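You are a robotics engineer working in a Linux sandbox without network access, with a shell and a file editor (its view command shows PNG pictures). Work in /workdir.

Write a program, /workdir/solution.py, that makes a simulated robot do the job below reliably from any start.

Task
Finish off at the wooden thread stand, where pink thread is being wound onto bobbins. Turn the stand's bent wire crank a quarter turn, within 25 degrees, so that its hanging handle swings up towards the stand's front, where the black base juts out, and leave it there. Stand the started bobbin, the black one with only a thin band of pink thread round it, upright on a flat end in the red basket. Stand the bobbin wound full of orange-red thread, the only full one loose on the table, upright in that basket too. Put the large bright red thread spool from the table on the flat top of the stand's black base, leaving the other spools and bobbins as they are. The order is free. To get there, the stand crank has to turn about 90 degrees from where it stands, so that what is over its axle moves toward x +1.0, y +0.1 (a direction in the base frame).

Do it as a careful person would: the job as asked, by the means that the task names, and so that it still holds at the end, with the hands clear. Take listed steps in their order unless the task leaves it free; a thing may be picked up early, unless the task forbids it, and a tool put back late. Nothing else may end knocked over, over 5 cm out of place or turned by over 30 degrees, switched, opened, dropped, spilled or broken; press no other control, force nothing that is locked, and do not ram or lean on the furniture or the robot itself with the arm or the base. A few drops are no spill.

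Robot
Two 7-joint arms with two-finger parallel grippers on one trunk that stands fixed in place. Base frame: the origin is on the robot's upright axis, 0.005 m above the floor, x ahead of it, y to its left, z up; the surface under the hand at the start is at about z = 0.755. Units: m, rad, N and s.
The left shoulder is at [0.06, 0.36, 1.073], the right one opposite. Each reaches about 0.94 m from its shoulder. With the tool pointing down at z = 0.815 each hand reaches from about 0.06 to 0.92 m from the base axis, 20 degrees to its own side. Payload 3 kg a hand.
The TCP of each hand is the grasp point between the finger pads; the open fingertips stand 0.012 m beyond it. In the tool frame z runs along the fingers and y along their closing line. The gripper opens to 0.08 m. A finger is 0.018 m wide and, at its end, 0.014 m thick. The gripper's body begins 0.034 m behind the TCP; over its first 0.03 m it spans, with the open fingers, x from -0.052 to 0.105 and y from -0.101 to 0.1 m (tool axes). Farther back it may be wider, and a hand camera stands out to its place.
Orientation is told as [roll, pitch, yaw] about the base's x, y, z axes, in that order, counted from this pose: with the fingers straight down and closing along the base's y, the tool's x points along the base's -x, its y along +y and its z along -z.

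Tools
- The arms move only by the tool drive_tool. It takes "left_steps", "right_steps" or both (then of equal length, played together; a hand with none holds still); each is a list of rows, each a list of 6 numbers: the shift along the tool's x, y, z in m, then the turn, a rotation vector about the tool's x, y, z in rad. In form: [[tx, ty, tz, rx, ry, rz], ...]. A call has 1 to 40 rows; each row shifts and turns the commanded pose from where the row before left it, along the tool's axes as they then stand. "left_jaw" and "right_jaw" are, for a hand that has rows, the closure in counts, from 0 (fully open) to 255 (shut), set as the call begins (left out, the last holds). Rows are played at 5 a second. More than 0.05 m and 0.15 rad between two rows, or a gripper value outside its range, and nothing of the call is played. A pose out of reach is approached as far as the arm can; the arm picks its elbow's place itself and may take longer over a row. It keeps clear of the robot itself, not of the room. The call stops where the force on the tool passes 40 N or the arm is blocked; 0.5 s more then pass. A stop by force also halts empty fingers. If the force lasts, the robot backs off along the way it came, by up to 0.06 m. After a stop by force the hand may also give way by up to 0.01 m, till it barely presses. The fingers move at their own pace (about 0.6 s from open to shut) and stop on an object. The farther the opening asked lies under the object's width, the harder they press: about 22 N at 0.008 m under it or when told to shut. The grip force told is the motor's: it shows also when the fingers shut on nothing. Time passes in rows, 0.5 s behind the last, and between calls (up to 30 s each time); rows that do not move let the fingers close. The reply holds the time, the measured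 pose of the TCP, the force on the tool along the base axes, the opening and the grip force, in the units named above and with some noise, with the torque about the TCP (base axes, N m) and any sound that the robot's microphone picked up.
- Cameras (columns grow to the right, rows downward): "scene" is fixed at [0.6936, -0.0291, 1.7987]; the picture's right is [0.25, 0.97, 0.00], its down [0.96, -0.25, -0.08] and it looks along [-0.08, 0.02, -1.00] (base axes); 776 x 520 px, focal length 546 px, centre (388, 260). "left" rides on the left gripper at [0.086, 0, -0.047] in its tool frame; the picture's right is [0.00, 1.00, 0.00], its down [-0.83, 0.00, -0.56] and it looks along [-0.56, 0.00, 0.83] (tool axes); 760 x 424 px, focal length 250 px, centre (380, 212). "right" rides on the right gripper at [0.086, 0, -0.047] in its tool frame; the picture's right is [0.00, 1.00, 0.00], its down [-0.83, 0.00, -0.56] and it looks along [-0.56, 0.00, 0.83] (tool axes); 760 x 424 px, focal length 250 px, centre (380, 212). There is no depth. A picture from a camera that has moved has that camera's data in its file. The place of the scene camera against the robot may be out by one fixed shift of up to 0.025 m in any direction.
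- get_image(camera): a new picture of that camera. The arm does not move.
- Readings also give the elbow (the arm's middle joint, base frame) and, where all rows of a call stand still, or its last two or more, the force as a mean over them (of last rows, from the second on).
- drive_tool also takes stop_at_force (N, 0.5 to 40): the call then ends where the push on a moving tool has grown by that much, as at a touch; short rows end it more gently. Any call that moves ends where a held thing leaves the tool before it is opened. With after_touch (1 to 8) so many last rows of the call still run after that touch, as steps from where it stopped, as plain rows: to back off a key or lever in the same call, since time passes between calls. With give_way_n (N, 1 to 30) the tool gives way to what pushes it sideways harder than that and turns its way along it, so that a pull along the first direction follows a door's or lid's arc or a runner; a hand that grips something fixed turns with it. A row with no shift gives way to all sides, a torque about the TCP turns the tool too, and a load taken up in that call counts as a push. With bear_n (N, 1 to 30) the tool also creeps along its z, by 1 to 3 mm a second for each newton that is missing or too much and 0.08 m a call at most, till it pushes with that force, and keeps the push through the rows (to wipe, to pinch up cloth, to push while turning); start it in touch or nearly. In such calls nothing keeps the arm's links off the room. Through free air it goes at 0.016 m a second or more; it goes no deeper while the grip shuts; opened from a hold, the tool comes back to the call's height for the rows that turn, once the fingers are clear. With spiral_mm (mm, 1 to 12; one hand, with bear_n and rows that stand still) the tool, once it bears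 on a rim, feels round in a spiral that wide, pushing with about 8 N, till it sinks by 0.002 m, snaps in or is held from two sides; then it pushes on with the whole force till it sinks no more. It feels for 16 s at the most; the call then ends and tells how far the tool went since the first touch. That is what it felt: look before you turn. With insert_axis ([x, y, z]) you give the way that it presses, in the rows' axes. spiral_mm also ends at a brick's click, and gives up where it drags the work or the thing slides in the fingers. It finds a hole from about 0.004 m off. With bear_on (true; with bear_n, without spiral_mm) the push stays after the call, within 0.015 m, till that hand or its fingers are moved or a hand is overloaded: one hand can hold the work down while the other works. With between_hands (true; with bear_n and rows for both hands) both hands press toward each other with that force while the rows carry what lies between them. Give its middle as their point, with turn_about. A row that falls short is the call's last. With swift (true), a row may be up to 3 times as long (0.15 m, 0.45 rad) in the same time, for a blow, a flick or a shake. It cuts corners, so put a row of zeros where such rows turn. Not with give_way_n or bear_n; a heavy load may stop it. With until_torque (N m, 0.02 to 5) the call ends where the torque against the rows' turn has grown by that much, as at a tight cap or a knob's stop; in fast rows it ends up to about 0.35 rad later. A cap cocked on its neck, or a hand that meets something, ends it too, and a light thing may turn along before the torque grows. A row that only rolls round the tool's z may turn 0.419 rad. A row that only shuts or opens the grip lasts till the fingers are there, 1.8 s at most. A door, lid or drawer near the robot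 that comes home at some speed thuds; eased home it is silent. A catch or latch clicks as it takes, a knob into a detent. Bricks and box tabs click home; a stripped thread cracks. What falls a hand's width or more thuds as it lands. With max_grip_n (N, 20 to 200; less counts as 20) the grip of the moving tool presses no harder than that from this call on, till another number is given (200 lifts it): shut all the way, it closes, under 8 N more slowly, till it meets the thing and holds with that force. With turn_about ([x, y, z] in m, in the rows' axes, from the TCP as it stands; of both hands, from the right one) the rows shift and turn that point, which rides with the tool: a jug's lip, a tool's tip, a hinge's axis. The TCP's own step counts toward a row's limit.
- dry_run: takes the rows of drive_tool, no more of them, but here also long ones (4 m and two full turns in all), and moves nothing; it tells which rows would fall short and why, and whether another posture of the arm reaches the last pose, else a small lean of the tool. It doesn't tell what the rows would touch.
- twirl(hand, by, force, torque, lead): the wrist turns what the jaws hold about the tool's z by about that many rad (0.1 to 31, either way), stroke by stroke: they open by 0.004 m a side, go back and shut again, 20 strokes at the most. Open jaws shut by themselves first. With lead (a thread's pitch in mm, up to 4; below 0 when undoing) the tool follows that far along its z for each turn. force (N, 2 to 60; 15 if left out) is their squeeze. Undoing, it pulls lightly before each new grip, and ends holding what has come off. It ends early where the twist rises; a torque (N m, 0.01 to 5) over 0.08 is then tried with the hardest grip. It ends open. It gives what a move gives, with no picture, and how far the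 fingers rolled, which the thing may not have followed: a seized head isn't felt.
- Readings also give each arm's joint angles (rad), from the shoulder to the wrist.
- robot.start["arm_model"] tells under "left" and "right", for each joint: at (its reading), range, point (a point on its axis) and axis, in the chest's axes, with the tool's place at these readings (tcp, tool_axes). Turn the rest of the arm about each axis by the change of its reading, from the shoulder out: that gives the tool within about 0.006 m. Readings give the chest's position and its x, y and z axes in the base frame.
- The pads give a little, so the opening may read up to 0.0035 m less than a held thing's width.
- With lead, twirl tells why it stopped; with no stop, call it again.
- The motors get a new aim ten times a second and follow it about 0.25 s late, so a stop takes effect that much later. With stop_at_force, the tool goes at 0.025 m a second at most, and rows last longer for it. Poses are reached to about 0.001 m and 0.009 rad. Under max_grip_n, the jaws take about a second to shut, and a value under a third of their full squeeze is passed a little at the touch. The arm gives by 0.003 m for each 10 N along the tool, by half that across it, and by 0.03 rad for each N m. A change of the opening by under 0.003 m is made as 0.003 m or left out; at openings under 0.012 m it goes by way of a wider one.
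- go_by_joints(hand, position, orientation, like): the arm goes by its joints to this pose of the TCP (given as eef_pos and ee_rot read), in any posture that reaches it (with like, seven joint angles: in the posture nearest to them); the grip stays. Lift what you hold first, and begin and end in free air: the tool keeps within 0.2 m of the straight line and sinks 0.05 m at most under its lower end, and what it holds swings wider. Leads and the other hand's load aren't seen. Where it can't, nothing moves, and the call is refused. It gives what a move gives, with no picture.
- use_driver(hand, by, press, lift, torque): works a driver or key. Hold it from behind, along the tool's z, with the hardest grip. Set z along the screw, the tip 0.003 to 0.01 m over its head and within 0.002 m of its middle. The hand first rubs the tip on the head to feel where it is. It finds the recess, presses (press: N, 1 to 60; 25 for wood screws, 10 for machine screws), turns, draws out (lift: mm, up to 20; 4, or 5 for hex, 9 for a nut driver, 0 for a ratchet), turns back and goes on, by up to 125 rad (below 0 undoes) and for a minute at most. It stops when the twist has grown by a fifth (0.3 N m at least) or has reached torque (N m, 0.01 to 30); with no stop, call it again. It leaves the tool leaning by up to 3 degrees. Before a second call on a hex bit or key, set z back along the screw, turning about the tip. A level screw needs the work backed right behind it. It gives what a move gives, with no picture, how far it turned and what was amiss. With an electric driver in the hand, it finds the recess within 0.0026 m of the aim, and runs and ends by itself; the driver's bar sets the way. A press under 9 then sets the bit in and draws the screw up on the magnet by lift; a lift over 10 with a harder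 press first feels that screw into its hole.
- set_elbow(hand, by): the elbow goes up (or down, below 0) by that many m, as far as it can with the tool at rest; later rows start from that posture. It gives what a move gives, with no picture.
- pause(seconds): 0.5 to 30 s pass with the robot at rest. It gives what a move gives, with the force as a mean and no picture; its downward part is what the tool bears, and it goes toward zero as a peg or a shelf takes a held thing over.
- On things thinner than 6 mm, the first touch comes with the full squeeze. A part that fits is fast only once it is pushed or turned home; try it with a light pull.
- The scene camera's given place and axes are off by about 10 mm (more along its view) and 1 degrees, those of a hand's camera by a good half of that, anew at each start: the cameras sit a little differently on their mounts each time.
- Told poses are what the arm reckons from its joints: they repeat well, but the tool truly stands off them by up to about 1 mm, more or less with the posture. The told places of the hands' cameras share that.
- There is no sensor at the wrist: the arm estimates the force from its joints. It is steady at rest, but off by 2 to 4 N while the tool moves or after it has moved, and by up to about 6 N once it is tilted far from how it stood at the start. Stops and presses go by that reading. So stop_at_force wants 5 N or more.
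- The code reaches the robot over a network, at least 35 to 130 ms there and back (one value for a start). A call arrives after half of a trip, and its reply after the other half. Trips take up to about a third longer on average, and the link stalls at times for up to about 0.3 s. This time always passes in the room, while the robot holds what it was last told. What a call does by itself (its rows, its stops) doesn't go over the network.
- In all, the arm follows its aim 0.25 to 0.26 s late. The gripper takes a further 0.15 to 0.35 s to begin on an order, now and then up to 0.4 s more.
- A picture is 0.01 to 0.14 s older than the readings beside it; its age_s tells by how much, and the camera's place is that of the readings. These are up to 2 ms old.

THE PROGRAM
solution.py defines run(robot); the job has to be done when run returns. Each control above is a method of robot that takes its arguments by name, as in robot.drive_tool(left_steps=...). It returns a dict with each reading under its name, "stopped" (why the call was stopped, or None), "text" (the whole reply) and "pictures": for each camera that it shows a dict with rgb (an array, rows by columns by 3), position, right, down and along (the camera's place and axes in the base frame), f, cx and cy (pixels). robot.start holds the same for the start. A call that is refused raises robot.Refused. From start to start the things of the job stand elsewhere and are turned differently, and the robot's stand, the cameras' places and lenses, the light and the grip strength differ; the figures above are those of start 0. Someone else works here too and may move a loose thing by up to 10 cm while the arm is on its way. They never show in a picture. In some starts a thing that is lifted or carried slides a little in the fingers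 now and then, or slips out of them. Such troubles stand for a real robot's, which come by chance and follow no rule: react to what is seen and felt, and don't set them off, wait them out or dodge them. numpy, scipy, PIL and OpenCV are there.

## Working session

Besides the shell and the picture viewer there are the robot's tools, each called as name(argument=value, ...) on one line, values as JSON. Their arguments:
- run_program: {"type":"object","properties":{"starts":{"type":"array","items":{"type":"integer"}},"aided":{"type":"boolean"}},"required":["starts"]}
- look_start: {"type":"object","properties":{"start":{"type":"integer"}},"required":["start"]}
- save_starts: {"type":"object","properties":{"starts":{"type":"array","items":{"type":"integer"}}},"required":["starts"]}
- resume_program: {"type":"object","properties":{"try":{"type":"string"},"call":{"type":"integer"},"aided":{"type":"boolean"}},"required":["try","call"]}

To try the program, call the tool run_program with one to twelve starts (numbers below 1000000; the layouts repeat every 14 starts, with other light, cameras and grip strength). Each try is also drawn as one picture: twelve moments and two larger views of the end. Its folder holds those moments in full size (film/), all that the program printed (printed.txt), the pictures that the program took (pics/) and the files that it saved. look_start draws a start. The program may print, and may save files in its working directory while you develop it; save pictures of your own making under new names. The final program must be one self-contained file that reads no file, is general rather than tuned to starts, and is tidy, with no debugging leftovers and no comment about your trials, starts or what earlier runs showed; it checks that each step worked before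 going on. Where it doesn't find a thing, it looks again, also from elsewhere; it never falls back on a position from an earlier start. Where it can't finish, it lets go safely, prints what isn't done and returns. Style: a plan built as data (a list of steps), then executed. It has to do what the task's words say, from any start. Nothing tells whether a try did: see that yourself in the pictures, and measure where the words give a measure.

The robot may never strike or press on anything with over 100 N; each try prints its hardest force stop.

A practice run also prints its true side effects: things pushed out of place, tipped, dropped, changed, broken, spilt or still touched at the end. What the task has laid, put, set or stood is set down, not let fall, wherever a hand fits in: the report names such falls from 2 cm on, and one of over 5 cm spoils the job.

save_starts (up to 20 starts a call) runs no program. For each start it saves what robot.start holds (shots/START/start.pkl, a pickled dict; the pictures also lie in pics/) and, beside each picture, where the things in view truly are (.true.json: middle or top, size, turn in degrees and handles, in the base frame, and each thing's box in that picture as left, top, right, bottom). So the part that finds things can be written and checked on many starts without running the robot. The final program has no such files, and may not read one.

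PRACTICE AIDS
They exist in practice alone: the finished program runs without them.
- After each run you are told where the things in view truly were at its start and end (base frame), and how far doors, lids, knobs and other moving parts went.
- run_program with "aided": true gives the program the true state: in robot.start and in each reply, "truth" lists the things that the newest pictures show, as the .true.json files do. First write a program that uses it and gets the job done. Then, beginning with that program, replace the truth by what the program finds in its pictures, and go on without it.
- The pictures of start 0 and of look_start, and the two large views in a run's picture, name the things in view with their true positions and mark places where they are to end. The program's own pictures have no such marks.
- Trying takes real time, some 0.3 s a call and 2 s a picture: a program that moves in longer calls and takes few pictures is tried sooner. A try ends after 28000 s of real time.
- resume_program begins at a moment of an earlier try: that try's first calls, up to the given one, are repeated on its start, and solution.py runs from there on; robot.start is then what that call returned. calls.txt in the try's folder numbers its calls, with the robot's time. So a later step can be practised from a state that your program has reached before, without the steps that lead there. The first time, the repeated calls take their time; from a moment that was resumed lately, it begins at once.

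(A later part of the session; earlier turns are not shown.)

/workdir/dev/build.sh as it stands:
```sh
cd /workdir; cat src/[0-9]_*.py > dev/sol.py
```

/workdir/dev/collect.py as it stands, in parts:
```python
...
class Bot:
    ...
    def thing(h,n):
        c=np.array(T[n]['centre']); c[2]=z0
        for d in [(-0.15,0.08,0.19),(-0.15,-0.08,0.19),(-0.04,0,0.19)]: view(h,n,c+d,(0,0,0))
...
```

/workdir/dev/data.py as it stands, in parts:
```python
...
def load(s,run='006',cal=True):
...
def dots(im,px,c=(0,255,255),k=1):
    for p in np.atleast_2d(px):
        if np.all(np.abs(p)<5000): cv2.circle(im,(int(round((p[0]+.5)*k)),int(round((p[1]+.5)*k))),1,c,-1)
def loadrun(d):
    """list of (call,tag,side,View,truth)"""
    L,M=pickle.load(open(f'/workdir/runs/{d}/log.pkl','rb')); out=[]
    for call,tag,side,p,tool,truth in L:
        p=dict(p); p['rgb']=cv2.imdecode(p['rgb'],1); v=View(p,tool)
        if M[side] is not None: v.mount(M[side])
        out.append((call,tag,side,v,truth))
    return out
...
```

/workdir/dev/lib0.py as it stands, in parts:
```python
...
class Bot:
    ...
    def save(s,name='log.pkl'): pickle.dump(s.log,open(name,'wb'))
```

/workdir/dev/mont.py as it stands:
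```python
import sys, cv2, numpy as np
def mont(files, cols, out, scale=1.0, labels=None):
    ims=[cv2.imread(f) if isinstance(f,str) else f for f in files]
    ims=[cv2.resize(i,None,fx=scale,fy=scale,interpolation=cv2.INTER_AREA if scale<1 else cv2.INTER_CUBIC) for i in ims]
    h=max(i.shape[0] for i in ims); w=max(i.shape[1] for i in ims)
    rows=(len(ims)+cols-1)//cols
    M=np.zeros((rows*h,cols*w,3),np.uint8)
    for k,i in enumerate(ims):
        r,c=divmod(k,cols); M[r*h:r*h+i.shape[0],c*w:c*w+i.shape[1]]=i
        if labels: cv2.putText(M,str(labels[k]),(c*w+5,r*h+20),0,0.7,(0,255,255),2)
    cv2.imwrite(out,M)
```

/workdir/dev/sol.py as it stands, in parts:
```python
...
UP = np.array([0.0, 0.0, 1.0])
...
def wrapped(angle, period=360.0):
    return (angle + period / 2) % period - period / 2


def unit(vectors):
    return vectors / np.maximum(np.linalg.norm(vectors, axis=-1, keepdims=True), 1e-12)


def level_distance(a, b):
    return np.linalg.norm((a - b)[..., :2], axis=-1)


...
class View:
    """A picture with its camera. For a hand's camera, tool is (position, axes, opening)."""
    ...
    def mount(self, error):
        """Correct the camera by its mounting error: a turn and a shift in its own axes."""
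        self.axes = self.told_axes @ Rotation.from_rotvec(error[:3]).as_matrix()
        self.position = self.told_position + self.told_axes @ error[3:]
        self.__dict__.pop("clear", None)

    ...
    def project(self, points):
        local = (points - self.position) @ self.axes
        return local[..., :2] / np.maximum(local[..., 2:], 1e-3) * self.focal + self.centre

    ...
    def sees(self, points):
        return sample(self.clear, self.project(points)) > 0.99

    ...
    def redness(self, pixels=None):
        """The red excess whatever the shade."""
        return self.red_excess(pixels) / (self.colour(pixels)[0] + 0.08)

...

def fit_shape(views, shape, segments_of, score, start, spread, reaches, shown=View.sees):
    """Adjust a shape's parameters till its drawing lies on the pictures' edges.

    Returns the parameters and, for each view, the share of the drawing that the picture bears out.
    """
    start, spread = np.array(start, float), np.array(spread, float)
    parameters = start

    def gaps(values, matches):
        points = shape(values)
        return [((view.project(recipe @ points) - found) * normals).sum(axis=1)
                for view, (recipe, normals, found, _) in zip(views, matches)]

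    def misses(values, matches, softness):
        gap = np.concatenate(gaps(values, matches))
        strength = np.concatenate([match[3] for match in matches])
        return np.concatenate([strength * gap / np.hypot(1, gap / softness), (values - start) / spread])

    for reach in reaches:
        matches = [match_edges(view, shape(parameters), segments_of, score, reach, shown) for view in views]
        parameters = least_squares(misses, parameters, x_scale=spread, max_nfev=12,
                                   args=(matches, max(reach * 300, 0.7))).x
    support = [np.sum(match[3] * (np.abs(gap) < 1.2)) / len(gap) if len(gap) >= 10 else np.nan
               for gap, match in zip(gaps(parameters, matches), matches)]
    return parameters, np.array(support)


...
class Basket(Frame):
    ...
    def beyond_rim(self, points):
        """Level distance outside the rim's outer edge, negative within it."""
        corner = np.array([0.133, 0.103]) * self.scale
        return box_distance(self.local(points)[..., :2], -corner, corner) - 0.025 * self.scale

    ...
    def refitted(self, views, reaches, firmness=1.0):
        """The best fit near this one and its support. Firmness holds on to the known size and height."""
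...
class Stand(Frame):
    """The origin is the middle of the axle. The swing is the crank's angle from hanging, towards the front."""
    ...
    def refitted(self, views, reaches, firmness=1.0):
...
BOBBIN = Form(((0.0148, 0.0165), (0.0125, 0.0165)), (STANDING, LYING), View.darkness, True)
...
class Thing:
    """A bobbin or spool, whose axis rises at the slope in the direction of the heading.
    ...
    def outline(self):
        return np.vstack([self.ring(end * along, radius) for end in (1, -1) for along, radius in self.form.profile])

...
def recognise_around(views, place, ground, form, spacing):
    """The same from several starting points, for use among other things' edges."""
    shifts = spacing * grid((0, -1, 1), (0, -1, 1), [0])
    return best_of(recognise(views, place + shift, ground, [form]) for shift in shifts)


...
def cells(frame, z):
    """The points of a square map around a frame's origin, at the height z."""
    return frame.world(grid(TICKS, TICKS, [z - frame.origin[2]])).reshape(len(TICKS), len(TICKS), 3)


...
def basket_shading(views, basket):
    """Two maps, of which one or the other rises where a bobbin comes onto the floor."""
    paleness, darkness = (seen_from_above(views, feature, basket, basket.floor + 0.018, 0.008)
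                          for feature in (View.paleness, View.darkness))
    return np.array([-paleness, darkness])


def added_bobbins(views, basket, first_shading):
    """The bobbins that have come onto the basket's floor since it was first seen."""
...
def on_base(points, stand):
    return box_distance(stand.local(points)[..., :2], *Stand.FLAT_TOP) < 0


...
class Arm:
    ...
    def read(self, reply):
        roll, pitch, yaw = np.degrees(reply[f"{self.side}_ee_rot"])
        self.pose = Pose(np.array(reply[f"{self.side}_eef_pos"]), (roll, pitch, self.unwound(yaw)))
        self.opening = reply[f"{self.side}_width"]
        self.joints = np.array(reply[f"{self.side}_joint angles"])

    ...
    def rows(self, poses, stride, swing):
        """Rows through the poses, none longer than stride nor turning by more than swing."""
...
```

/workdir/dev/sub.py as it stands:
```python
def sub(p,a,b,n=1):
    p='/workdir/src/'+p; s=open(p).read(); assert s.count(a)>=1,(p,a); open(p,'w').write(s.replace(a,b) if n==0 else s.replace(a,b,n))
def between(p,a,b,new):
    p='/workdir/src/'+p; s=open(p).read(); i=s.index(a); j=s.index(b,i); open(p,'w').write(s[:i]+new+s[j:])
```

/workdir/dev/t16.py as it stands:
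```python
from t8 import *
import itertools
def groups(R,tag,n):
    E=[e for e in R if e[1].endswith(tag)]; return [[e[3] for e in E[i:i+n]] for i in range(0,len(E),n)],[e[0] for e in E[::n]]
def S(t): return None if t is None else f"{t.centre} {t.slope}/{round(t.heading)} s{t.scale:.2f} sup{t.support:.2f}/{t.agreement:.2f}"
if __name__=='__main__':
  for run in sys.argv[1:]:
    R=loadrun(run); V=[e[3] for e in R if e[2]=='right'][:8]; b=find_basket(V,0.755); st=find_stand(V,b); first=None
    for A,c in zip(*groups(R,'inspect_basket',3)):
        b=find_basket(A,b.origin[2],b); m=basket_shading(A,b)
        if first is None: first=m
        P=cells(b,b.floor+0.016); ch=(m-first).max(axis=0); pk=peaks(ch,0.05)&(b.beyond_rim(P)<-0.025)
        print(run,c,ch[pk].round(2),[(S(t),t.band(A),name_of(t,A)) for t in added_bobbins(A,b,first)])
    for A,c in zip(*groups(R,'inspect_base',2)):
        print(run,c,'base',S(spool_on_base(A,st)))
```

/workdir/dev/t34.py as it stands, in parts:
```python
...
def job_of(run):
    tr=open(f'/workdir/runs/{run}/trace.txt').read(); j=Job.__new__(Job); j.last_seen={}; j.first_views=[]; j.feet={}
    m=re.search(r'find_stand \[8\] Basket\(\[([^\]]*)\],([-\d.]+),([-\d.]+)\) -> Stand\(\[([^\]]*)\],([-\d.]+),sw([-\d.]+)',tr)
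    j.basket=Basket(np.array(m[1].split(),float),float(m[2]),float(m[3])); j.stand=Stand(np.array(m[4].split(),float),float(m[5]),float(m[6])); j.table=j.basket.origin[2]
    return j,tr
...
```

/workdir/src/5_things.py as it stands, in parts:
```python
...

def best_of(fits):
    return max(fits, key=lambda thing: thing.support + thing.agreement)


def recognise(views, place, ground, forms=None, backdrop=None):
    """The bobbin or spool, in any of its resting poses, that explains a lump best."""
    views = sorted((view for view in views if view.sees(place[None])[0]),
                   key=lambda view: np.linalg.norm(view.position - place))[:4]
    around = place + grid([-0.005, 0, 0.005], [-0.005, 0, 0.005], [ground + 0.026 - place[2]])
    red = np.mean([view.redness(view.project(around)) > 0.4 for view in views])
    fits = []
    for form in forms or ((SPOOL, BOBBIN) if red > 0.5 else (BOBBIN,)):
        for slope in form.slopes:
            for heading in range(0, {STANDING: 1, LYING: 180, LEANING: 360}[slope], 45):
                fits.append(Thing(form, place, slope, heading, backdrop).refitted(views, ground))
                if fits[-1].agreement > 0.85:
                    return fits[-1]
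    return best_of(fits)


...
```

View /tmp/b.png

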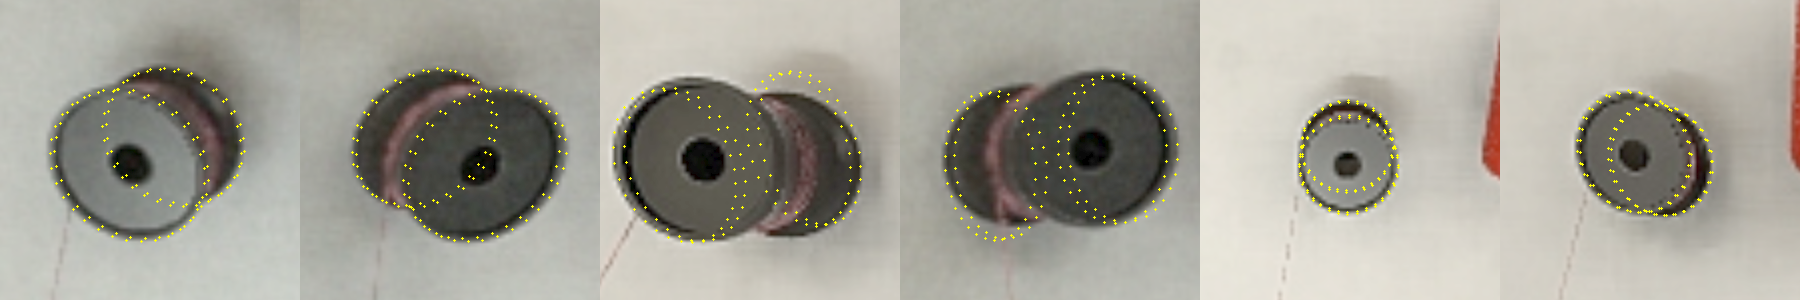

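```bash
cd /workdir/dev && cat > t54.py <<'E'
from t34 import *
run='032_start301'; R=loadrun(run); j,tr=job_of(run); ims=[]
for call,pl in ((159,[0.5616,0.0229,0.775]),(192,[0.5627,0.0305,0.775]),(135,[0.6152,0.0097,0.775])):
    vs=[e[3] for e in R if e[0]<=call][-2:]; print([v.position for v in vs],j.table)
    for p in (pl,[0.5606,0.028,0.774] if call!=135 else pl):
      for g in (j.table,0.7605):
        t=Thing(BOBBIN,np.array(p),90,0).refitted(vs,g); print(t.centre,round(t.scale,3),t.support,t.agreement)
    t=Thing(BOBBIN,np.array(pl),90,0).refitted(vs,j.table)
    for v in vs:
        k=4; im=cv2.resize(bgr(v),None,fx=k,fy=k); im=(255*(im/255)**0.6).astype(np.uint8)
        dots(im,v.project(t.outline()),k=k); c=(v.project(t.centre)*k).astype(int)
        im=cv2.copyMakeBorder(im,300,300,300,300,0); ims.append(im[c[1]+150:c[1]+450,c[0]+150:c[0]+450])
cv2.imwrite('/tmp/b.png',np.hstack(ims[:6]))
E
python t54.py
```

```text
[array([0.5694, 0.1704, 0.9764]), array([ 0.5729, -0.1127,  0.9849])] 0.759
[0.5627 0.0266 0.774 ] 0.93 1.0 0.6666667
[0.5627 0.0272 0.7749] 0.926 1.0 0.7307692
[0.5627 0.0265 0.7739] 0.931 1.0 0.6375
[0.5627 0.0271 0.7748] 0.925 1.0 0.7
[array([0.5204, 0.1652, 0.9763]), array([ 0.5236, -0.1108,  0.9852])] 0.759
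[0.5629 0.0263 0.7737] 0.932 1.0 0.6756757
[0.5625 0.0271 0.7749] 0.926 1.0 0.7972973
[0.5628 0.0264 0.7739] 0.932 1.0 0.67948717
[0.5626 0.0269 0.7746] 0.927 1.0 0.7297297
[array([0.5745, 0.1475, 0.9763]), array([ 0.5786, -0.1286,  0.9853])] 0.759
[0.6169 0.0083 0.774 ] 0.932 1.0 0.68421054
[0.6166 0.009  0.7752] 0.926 1.0 0.7948718
[0.6169 0.0083 0.774 ] 0.932 1.0 0.68421054
[0.6166 0.009  0.7752] 0.926 1.0 0.7948718
```

View /tmp/b.png

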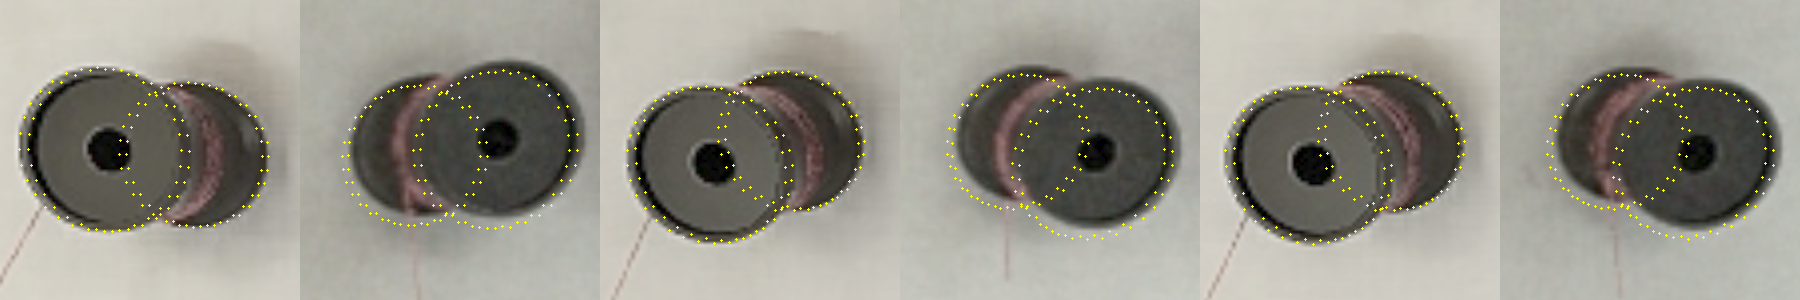

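```bash
cd /workdir/dev && cat > t55.py <<'E'
# collect two-view bobbin sightings
from t34 import *
out=[]
for d in sorted(glob.glob('/workdir/runs/0[12]*/log.pkl')+glob.glob('/workdir/runs/03*/log.pkl')):
    run=d.split('/')[-2]
    if int(run[:3])<18: continue
    try: j,tr=job_of(run); L,M=pickle.load(open(d,'rb'))
    except Exception as e: continue
    for m in re.finditer(r'#(\d+) t\d+ locate (\w+) bobbin \w+ -> \(T\(B,\[([^\]]*)\],(\d+)/([-\d]+),s([\d.]+),sup([\d.]+)/([\d.]+)',tr):
        E=[e for e in L if e[0]<=int(m[1])][-2:]
        c=np.array(m[3].split(),float)
        if int(m[1])>L[-1][0] or j.basket.beyond_rim(c)<-0.008: continue
        out.append(dict(run=run,call=int(m[1]),name=m[2],centre=c,slope=int(m[4]),heading=int(m[5]),sup=float(m[7]),agr=float(m[8]),E=[(e[2],e[3],e[4],M[e[2]]) for e in E],table=j.table,stand=(j.stand.origin,j.stand.yaw,j.stand.swing)))
pickle.dump(out,open('pairs.pkl','wb')); print(len(out),sum(o['slope']==0 for o in out))
E
cat > t56.py <<'E'
from data import *
S=pickle.load(open('pairs.pkl','rb'))
def vs_of(o):
    vs=[]
    for side,p,tool,m in o['E']:
        p=dict(p); p['rgb']=cv2.imdecode(p['rgb'],1); v=View(p,tool); v.mount(m); vs.append(v)
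    return vs
if __name__=='__main__':
    D={}
    for o in S:
        if o['slope']!=90: continue
        vs=vs_of(o); t=Thing(BOBBIN,o['centre'],90,0); t=t.refitted(vs,o['table'])
        f=[t.refitted([v],t.ground,rise=0.0001) for v in vs]
        if min(x.support for x in f)>0.9: D.setdefault(o['E'][0][0]!=o['E'][1][0],[]).append(round(1000*float(level_distance(f[0].centre,f[1].centre)),1))
    for k in D: print(k,sorted(D[k]))
E
python t55.py && python t56.py
```

```text
138 28
False [0.0, 0.0, 0.0, 0.0, 0.1, 0.1, 0.1, 0.1, 0.1, 0.1, 0.1, 0.1, 0.1, 0.2, 0.2, 0.2, 0.2, 0.2, 0.2, 0.3, 0.3, 0.3, 0.3, 0.3, 0.3, 0.3, 0.3, 0.3, 0.4, 0.4, 0.4, 0.4, 0.4, 0.4, 0.5, 0.5, 0.6, 0.6, 0.6, 0.6, 0.6, 0.6, 0.6, 0.7, 0.7, 0.7, 0.7, 0.7, 0.7, 0.7, 0.8, 0.8, 0.8, 0.8, 0.8, 0.8, 0.9, 0.9, 0.9, 0.9, 0.9, 0.9, 1.0, 1.0, 1.0, 1.0, 1.1, 1.1, 1.2]
True [0.0, 0.1, 0.2, 0.2, 0.2, 0.2, 0.3, 0.3, 0.3, 0.3, 0.3, 0.3, 0.3, 0.3, 0.4, 0.4, 0.4, 0.4, 0.4, 0.4, 0.5, 0.5, 0.5, 0.5, 0.5, 0.6, 0.6, 0.7, 0.8, 0.8, 1.0, 1.0, 1.0, 1.2, 1.2, 1.3, 2.7, 2.9]
```

```bash
cd /workdir/dev && cat > t57.py <<'E'
from t56 import *
import sol, inspect
src=inspect.getsource(sol.fit_shape)
def variant(soft):
    ns=dict(vars(sol)); exec(src.replace('max(reach * 300, 0.7)',f'max(reach * 300, {soft})'),ns); return ns['fit_shape']
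off=float(sys.argv[1])
for soft in (0.7,1.5,2.5):
    sol.fit_shape=variant(soft); rng=np.random.default_rng(0); bad={1:0,2:0,3:0}; low=0; marg=[]
    for o in S:
        vs=vs_of(o); a=rng.uniform(0,6.28); vs[0].position=vs[0].position+off*np.array([np.cos(a),np.sin(a),0])
        st=Stand(*o['stand']); pl=o['centre']+[*rng.normal(0,0.002,2),0]
        fits=[Thing(BOBBIN,pl,s,h,st).refitted(vs,o['table']) for s,h in ((90,0),(0,0),(0,45),(0,90),(0,135))]
        ok=lambda t:t.slope==o['slope'] and (t.slope==90 or abs(wrapped(t.heading-o['heading'],180))<15)
        for w in bad:
            t=next((f for f in fits if f.agreement>0.85),None) or max(fits,key=lambda t:w*t.support+t.agreement)
            if w==3: t=next((f for f in fits if f.agreement>0.95),None) or max(fits,key=lambda t:2*t.support+t.agreement)
            bad[w]+=not ok(t)
        low+=t.support<0.75
    print(off,soft,bad,low,flush=True)
E
export NOB=1; (python t57.py 0.003 > a.txt &  python t57.py 0.002 > b.txt; wait); cat a.txt b.txt; python t57.py 0
```

```text
0.003 0.7 {1: 17, 2: 8, 3: 6} 0
0.003 1.5 {1: 12, 2: 7, 3: 6} 0
0.003 2.5 {1: 24, 2: 21, 3: 22} 0
0.002 0.7 {1: 6, 2: 3, 3: 1} 0
0.002 1.5 {1: 3, 2: 3, 3: 2} 0
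0.002 2.5 {1: 7, 2: 5, 3: 4} 0
0.0 0.7 {1: 1, 2: 1, 3: 1} 0
0.0 1.5 {1: 0, 2: 0, 3: 0} 0
0.0 2.5 {1: 0, 2: 0, 3: 0} 0
```

```bash
cd /workdir/dev && cat > t58.py <<'E'
from t56 import *
off=float(sys.argv[1]); rng=np.random.default_rng(0); rows=[]
for o in S:
    vs=vs_of(o); a=rng.uniform(0,6.28); vs[0].position=vs[0].position+off*np.array([np.cos(a),np.sin(a),0])
    st=Stand(*o['stand']); pl=o['centre']+[*rng.normal(0,0.002,2),0]
    fits=[Thing(BOBBIN,pl,s,h,st).refitted(vs,o['table']) for s,h in ((90,0),(0,0),(0,45),(0,90),(0,135))]
    ok=lambda t:t.slope==o['slope'] and (t.slope==90 or abs(wrapped(t.heading-o['heading'],180))<15)
    rows.append([(ok(t),t.support,t.agreement,np.mean([t.refitted([v],t.ground,(0.003,0.002),1e-4).support for v in vs])) for t in fits])
np.save(f'/tmp/r{off}.npy',np.array(rows,float))
E
export NOB=1; (python t58.py 0.003 &  python t58.py 0.002; wait); python t58.py 0; python - <<'E'
import numpy as np
for off in (0.0,0.002,0.003):
    R=np.load(f'/tmp/r{off}.npy'); out={}
    for name,w in dict(cur=(1,1,0),s2=(2,1,0),s4=(4,1,0),s10=(10,1,0),l=(0,0.1,1),l3=(0,1,3),ls=(2,1,2)).items():
        for ex in (0.85,0.95):
            bad=0
            for r in R:
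                k=next((i for i in range(5) if r[i,2]>ex),None)
                if k is None: k=(r[:,1:]@w).argmax()
                bad+=not r[k,0]
            out[name,ex]=bad
    print(off,out)
R=np.load('/tmp/r0.0.npy'); print(np.sort([r[r[:,0]>0][:,2].max() for r in R if r[:,0].any()])[:25].round(2)); print(np.sort([r[r[:,0]==0][:,2].max() for r in R])[-25:].round(2))
E
```

```text
0.0 {('cur', 0.85): 1, ('cur', 0.95): 1, ('s2', 0.85): 1, ('s2', 0.95): 1, ('s4', 0.85): 1, ('s4', 0.95): 0, ('s10', 0.85): 1, ('s10', 0.95): 0, ('l', 0.85): 1, ('l', 0.95): 0, ('l3', 0.85): 1, ('l3', 0.95): 0, ('ls', 0.85): 1, ('ls', 0.95): 0}
0.002 {('cur', 0.85): 6, ('cur', 0.95): 4, ('s2', 0.85): 3, ('s2', 0.95): 1, ('s4', 0.85): 2, ('s4', 0.95): 0, ('s10', 0.85): 2, ('s10', 0.95): 1, ('l', 0.85): 2, ('l', 0.95): 0, ('l3', 0.85): 2, ('l3', 0.95): 0, ('ls', 0.85): 2, ('ls', 0.95): 0}
0.003 {('cur', 0.85): 17, ('cur', 0.95): 17, ('s2', 0.85): 8, ('s2', 0.95): 6, ('s4', 0.85): 5, ('s4', 0.95): 2, ('s10', 0.85): 5, ('s10', 0.95): 2, ('l', 0.85): 3, ('l', 0.95): 0, ('l3', 0.85): 3, ('l3', 0.95): 1, ('ls', 0.85): 3, ('ls', 0.95): 0}
[0.68 0.8  0.86 0.93 0.95 0.95 0.97 0.97 0.97 0.97 0.97 0.97 0.97 0.98
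 0.98 0.98 0.98 0.98 0.99 0.99 0.99 0.99 0.99 0.99 0.99]
[0.87 0.87 0.87 0.87 0.87 0.87 0.88 0.88 0.88 0.88 0.88 0.88 0.88 0.89
 0.89 0.89 0.89 0.89 0.9  0.9  0.9  0.9  0.91 0.92 0.94]
```

```bash
cd /workdir/dev && cat t46.py | head -40; ls -d ../runs/0[23]*/log.pkl | cut -d/ -f3 | tr '\n' ' '
```

```text
from t34 import *
for run in sys.argv[1:]:
    R=loadrun(run); j,tr=job_of(run); first=None
    ms=list(re.finditer(r'#(\d+) t\d+ find_basket \[3\].*-> Basket\(\[([^\]]*)\],([-\d.]+),([-\d.]+)\)',tr)); seen=set()
    for m in ms:
        E=[e for e in R if e[0]<=int(m[1])][-3:]; vs=[e[3] for e in E]
        b=Basket(np.array(m[2].split(),float),float(m[3]),float(m[4]))
        T=[x for e in E for x in (e[4] or []) if x['name'] in('wound bobbin','started bobbin') and b.beyond_rim(np.array(x['centre']))<0 and b.local(np.array(x['centre']))[0]<-0.025]
        key=tuple(sorted({(x['name'][0],*np.round(x['centre'][:2],2),x['tilt']) for x in T}))
        if first is None: first=basket_shading(vs,b); continue
        if T and key in seen: continue
        seen.add(key); out=[]
        for t in added_bobbins(vs,b,first):
            x=min(T,key=lambda x:level_distance(np.array(x['centre']),t.centre),default=None)
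            pts=cells(b,b.floor+0.018); ch=(basket_shading(vs,b)-first).max(axis=0).flat[level_distance(pts,t.centre).argmin()]
            out.append(f"{t.slope} ch{ch:.2f} {t.support:.2f}/{t.agreement:.2f} "+(f"d{level_distance(np.array(x['centre']),t.centre)*1000:.0f} tilt{x['tilt']}" if x else str(t.centre[:2])))
        print(run,m[1],len(key),' | '.join(out),flush=True)
023_start14 023_start21 023_start22 023_start25 025_start101 025_start102 027_start107 027_start108 027_start109 027_start110 027_start111 027_start112 027_start113 028_start100 028_start107 029_start200 029_start204 029_start205 029_start206 029_start207 031_start304 032_start300 032_start301 032_start303 032_start304 032_start305 032_start306 
```

```bash
cd /workdir/dev && ls -d ../runs/01*/log.pkl | cut -d/ -f3 | tr '\n' ' '; sh build.sh; export NOB=1
A="$(ls -d ../runs/01[5-9]*/log.pkl | cut -d/ -f3 | tr '\n' ' ')"; B="023_start14 023_start21 023_start22 023_start25 025_start101 025_start102 028_start100 028_start107 032_start300 032_start301 032_start303 032_start304 032_start306"
(python t46.py $A $B > /tmp/old46.txt 2>&1 & python t34.py $A $B > /tmp/old34.txt 2>&1; wait); wc -l /tmp/old46.txt /tmp/old34.txt; tail -2 /tmp/old46.txt /tmp/old34.txt
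```

```text
011_start2 012_start2 013_start2 014_start2 015_start2 016_start2 016_start3 017_start14 017_start15 017_start18 017_start19 017_start20 017_start21 017_start22 018_start16 018_start17 018_start23 018_start24 018_start25 018_start26 018_start27 019_start17 019_start22 019_start25 019_start26   139 /tmp/old46.txt
  244 /tmp/old34.txt
  383 totaltail: option used in invalid context -- 2
```

```bash
cd /workdir/dev && python - <<'E'
from sub import *
sub('5_things.py','''def best_of(fits):
    return max(fits, key=lambda thing: thing.support + thing.agreement)''','''def best_of(fits):
    """The best views count most, since the others may come from a camera that is slightly off."""
    return max(fits, key=lambda thing: 4 * thing.support + thing.agreement)''')
sub('5_things.py','if fits[-1].agreement > 0.85:','if fits[-1].agreement > 0.95:')
E
sh build.sh; export NOB=1
A="$(ls -d ../runs/01[5-9]*/log.pkl | cut -d/ -f3 | tr '\n' ' ')"; B="023_start14 023_start21 023_start22 023_start25 025_start101 025_start102 028_start100 028_start107 032_start300 032_start301 032_start303 032_start304 032_start306"
(python t46.py $A $B > /tmp/new46.txt 2>&1 & python t34.py $A $B > /tmp/new34.txt 2>&1; wait); python - <<'E'
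import re
for k in ('46','34'):
    a=open(f'/tmp/old{k}.txt').read().split('\n'); b=open(f'/tmp/new{k}.txt').read().split('\n'); print(len(a),len(b))
    key=(lambda s:re.findall(r' (\d+) ch',s)) if k=='46' else (lambda s:sorted(re.findall(r'(wo|st|la) (\d+)/',s)))
    ds=lambda s:sum(map(int,re.findall(r' d(\d+)',s)))
    for x,y in zip(a,b):
        if key(x)!=key(y) or abs(ds(x)-ds(y))>2: print('-',x); print('+',y)
    if k=='34': print([round(sum(map(float,re.findall(r' ([\d.]+)s',' '.join(z))))) for z in (a,b)])
E
```

```text
140 140
- 018_start24 95 2 90 ch0.48 0.96/0.94 d1 tilt0 | 90 ch0.40 1.00/0.99 d1 tilt0
+ 018_start24 95 2 90 ch0.48 0.96/0.94 d1 tilt0 | 90 ch0.40 1.00/0.99 d1 tilt0 | 0 ch0.09 0.63/0.49 d35 tilt0
245 245
- tart301 74 2 1.0s st 0/41 0.84/0.81 d184
+ tart301 74 2 1.0s wo 90/0 0.96/0.64 d1
- tart301 159 2 0.3s la 0/-6 0.92/0.89 d1
+ tart301 159 2 1.1s la 0/-6 0.92/0.89 d1 | st 90/0 1.00/0.67 d2
[211, 218]
```

```bash
cd /workdir/dev && python - <<'E'
import re
rows=[]
for l in open('/tmp/new46.txt'):
    for m in re.finditer(r'(\d+) ch([-\d.]+) ([\d.]+)/([\d.]+) (d(\d+)|\[)',l): rows.append((float(m[2]),m[1],m[3],m[4],m[6],l.split()[0],l.split()[1]))
rows.sort(); print(*rows[:10],sep='\n'); print([r for r in rows if r[4] is None or int(r[4])>5])
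E
```

```text
(0.09, '0', '0.63', '0.49', '35', '018_start24', '95')
(0.11, '0', '0.65', '0.59', '30', '017_start14', '96')
(0.13, '0', '0.65', '0.56', '30', '023_start14', '272')
(0.16, '0', '0.66', '0.65', '25', '016_start2', '64')
(0.24, '0', '1.00', '0.96', '1', '016_start2', '96')
(0.25, '0', '1.00', '0.96', '1', '016_start2', '82')
(0.26, '0', '1.00', '0.98', '1', '016_start2', '110')
(0.27, '0', '0.99', '0.96', '0', '023_start21', '75')
(0.32, '0', '0.79', '0.77', '1', '023_start14', '163')
(0.34, '0', '0.96', '0.94', '1', '019_start25', '61')
[(0.09, '0', '0.63', '0.49', '35', '018_start24', '95'), (0.11, '0', '0.65', '0.59', '30', '017_start14', '96'), (0.13, '0', '0.65', '0.56', '30', '023_start14', '272'), (0.16, '0', '0.66', '0.65', '25', '016_start2', '64'), (0.45, '90', '0.99', '0.90', None, '032_start304', '150')]
```

```bash
cd /workdir/dev && python - <<'E'
from sub import *
between('6_room.py','def added_bobbins(','def on_base(','''def added_bobbins(views, basket, first_shading):
    """The bobbins that have come onto the basket's floor since it was first seen."""
    points, things = cells(basket, basket.floor + 0.018).reshape(-1, 3), []
    change = (basket_shading(views, basket) - first_shading).max(axis=0).ravel()
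    changed = (change > 0.2) & (basket.beyond_rim(points) < -0.025)
    untried = changed.copy()
    for _ in range(4):
        if not untried.any():
            break
        place = points[(change * untried).argmax()]
        untried &= level_distance(points, place) > 0.028
        thing = recognise_around(views, place, basket.floor, BOBBIN, 0.004)
        if (thing.support > 0.55 and changed[level_distance(points, thing.centre).argmin()]
                and all(level_distance(thing.centre, other.centre) > 0.028 for other in things)):
            things.append(thing)
    return things


''')
E
sh build.sh; export NOB=1
A="$(ls -d ../runs/01[5-9]*/log.pkl | cut -d/ -f3 | tr '\n' ' ')"; B="023_start14 023_start21 023_start22 023_start25 025_start101 025_start102 028_start100 028_start107 032_start300 032_start301 032_start303 032_start304 032_start306"
(python t46.py $A > /tmp/n1.txt 2>&1 & python t46.py $B > /tmp/n2.txt 2>&1; wait); cat /tmp/n1.txt /tmp/n2.txt | diff /tmp/new46.txt - | grep '^[<>]'; awk 'length>120' sol.py; cd ..; cp dev/sol.py solution.py; python -c "import solution"; rm -rf __pycache__
```

```text
< 016_start2 64 1 0 ch0.16 0.66/0.65 d25 tilt90
> 016_start2 64 1 
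< 017_start14 96 2 90 ch0.53 0.98/0.96 d2 tilt0 | 90 ch0.45 1.00/0.98 d1 tilt0 | 0 ch0.11 0.65/0.59 d30 tilt0
> 017_start14 96 2 90 ch0.53 0.98/0.96 d2 tilt0 | 90 ch0.45 1.00/0.98 d1 tilt0
< 018_start24 95 2 90 ch0.48 0.96/0.94 d1 tilt0 | 90 ch0.40 1.00/0.99 d1 tilt0 | 0 ch0.09 0.63/0.49 d35 tilt0
> 018_start24 95 2 90 ch0.48 0.96/0.94 d1 tilt0 | 90 ch0.40 1.00/0.99 d1 tilt0
< 023_start14 272 2 90 ch0.53 0.97/0.93 d1 tilt180 | 90 ch0.46 1.00/0.99 d0 tilt0 | 0 ch0.13 0.65/0.56 d30 tilt0
> 023_start14 272 2 90 ch0.53 0.97/0.93 d1 tilt180 | 90 ch0.46 1.00/0.99 d0 tilt0
```

```bash
cd /workdir/dev && cat > t59.py <<'E'
from t34 import *
ims=[]
for run,name in (('032_start304','started bobbin'),('032_start306','wound bobbin')):
    R=loadrun(run); j,tr=job_of(run); best={}
    for call,tag,side,v,T in R:
        for x in T or []:
            c=np.array(x['centre'])
            if x['name']==name and j.basket.beyond_rim(c)>0 and c[2]<j.table+0.02 and v.sees(c[None])[0] and x['tilt'] in(0,180):
                d=np.linalg.norm(v.position-c)
                if d<0.16: best.setdefault(x['tilt'],[]).append((d,call,v,c))
    row=[]
    for tilt in (0,180):
        for d,call,v,c in best.get(tilt,[])[:2]:
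            t=Thing(BOBBIN,c,90,0).refitted([v],j.table,rise=0.0002)
            al=np.arange(-0.013,0.008,0.001); e=unit((v.position-t.centre)*[1,1,0])
            print(run,tilt,call,round(d,3),round(t.support,2),[int(100*v.redness(v.project((t.centre+a*UP+0.012*e)[None]))[0]) for a in al])
            k=4; im=cv2.resize(bgr(v),None,fx=k,fy=k,interpolation=cv2.INTER_CUBIC); im=(255*(im/255)**0.6).astype(np.uint8)
            c=(v.project(t.centre)*k).astype(int); im=cv2.copyMakeBorder(im,300,300,300,300,0); im=im[c[1]+100:c[1]+500,c[0]+120:c[0]+480].copy(); cv2.putText(im,f'{tilt}',(5,25),0,0.8,(0,0,255),2); row.append(im)
    ims.append(np.hstack(row+[np.zeros_like(row[0])]*(4-len(row))))
cv2.imwrite('/tmp/b.png',np.vstack(ims))
E
python t59.py
```

```text
Traceback (most recent call last):
  File "/workdir/dev/t59.py", line 7, in <module>
    c=np.array(x['centre'])
               ~^^^^^^^^^^
KeyError: 'centre'
```

View /tmp/b.png

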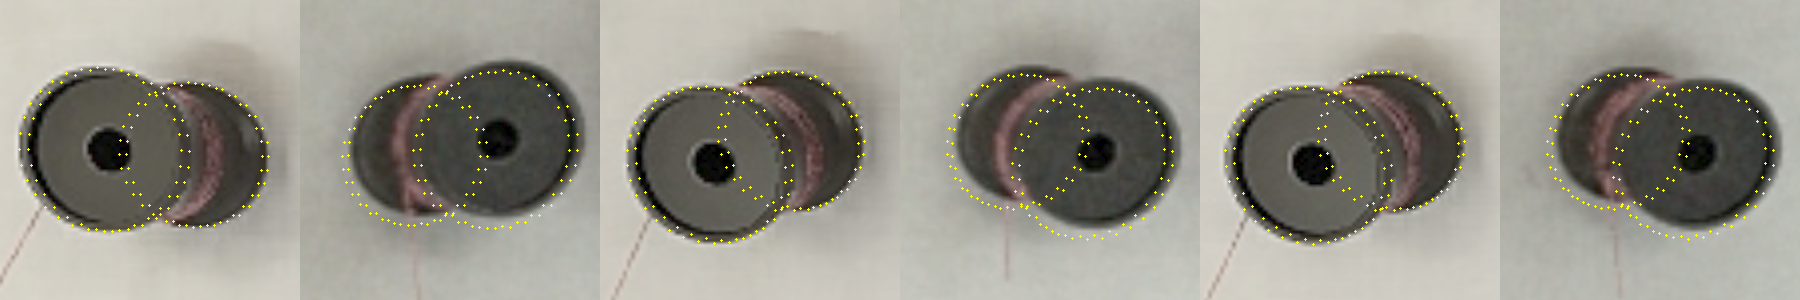

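```bash
cd /workdir/dev && sed -i "s/c=np.array(x\['centre'\])/c=np.array(x.get('centre',[0,0,9]))/" t59.py && python t59.py
```

```text
032_start304 0 132 0.153 1.0 [0, 0, 0, 1, 3, 7, 12, 18, 23, 27, 27, 24, 22, 19, 18, 15, 9, 4, 0, -5, -2]
032_start304 180 204 0.152 1.0 [-15, -14, -12, -10, -2, 8, 19, 23, 26, 26, 25, 24, 23, 21, 19, 13, 6, 3, 4, 1, -5]
032_start306 0 49 0.14 1.0 [52, 52, 51, 52, 53, 54, 54, 55, 57, 56, 56, 55, 52, 48, 42, 34, 23, 7, 0, -1, -3]
032_start306 180 86 0.141 1.0 [51, 50, 50, 50, 51, 52, 54, 56, 57, 58, 59, 59, 59, 56, 50, 42, 30, 15, 2, -2, -2]
```

View /tmp/b.png

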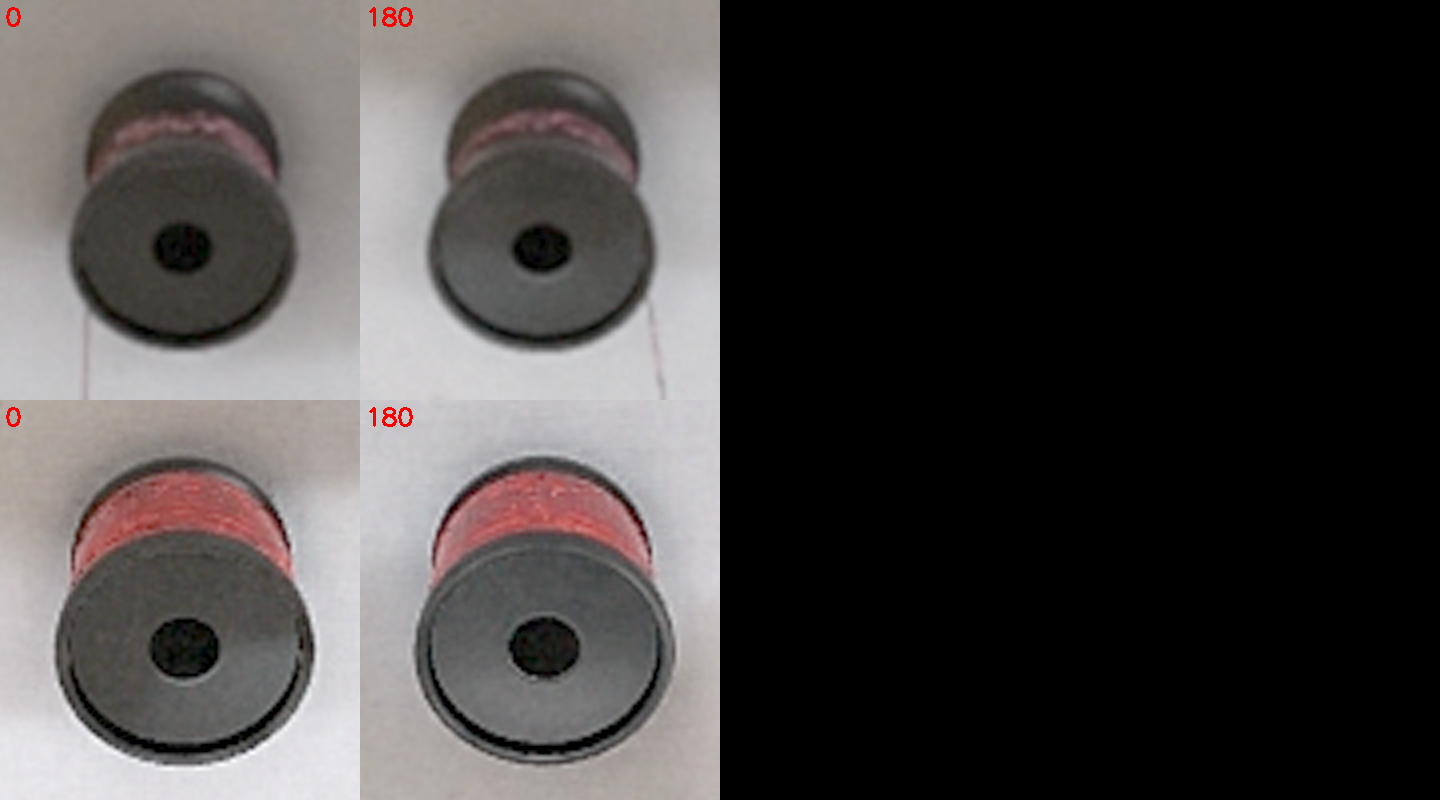

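```bash
cd /workdir && sh dev/build.sh && cp dev/sol.py solution.py && awk 'length>120' solution.py; python -c "import solution"; rm -rf __pycache__; md5sum solution.py
```

```text
691e76b7b6a9b89465ddd9705f025448  solution.py
```

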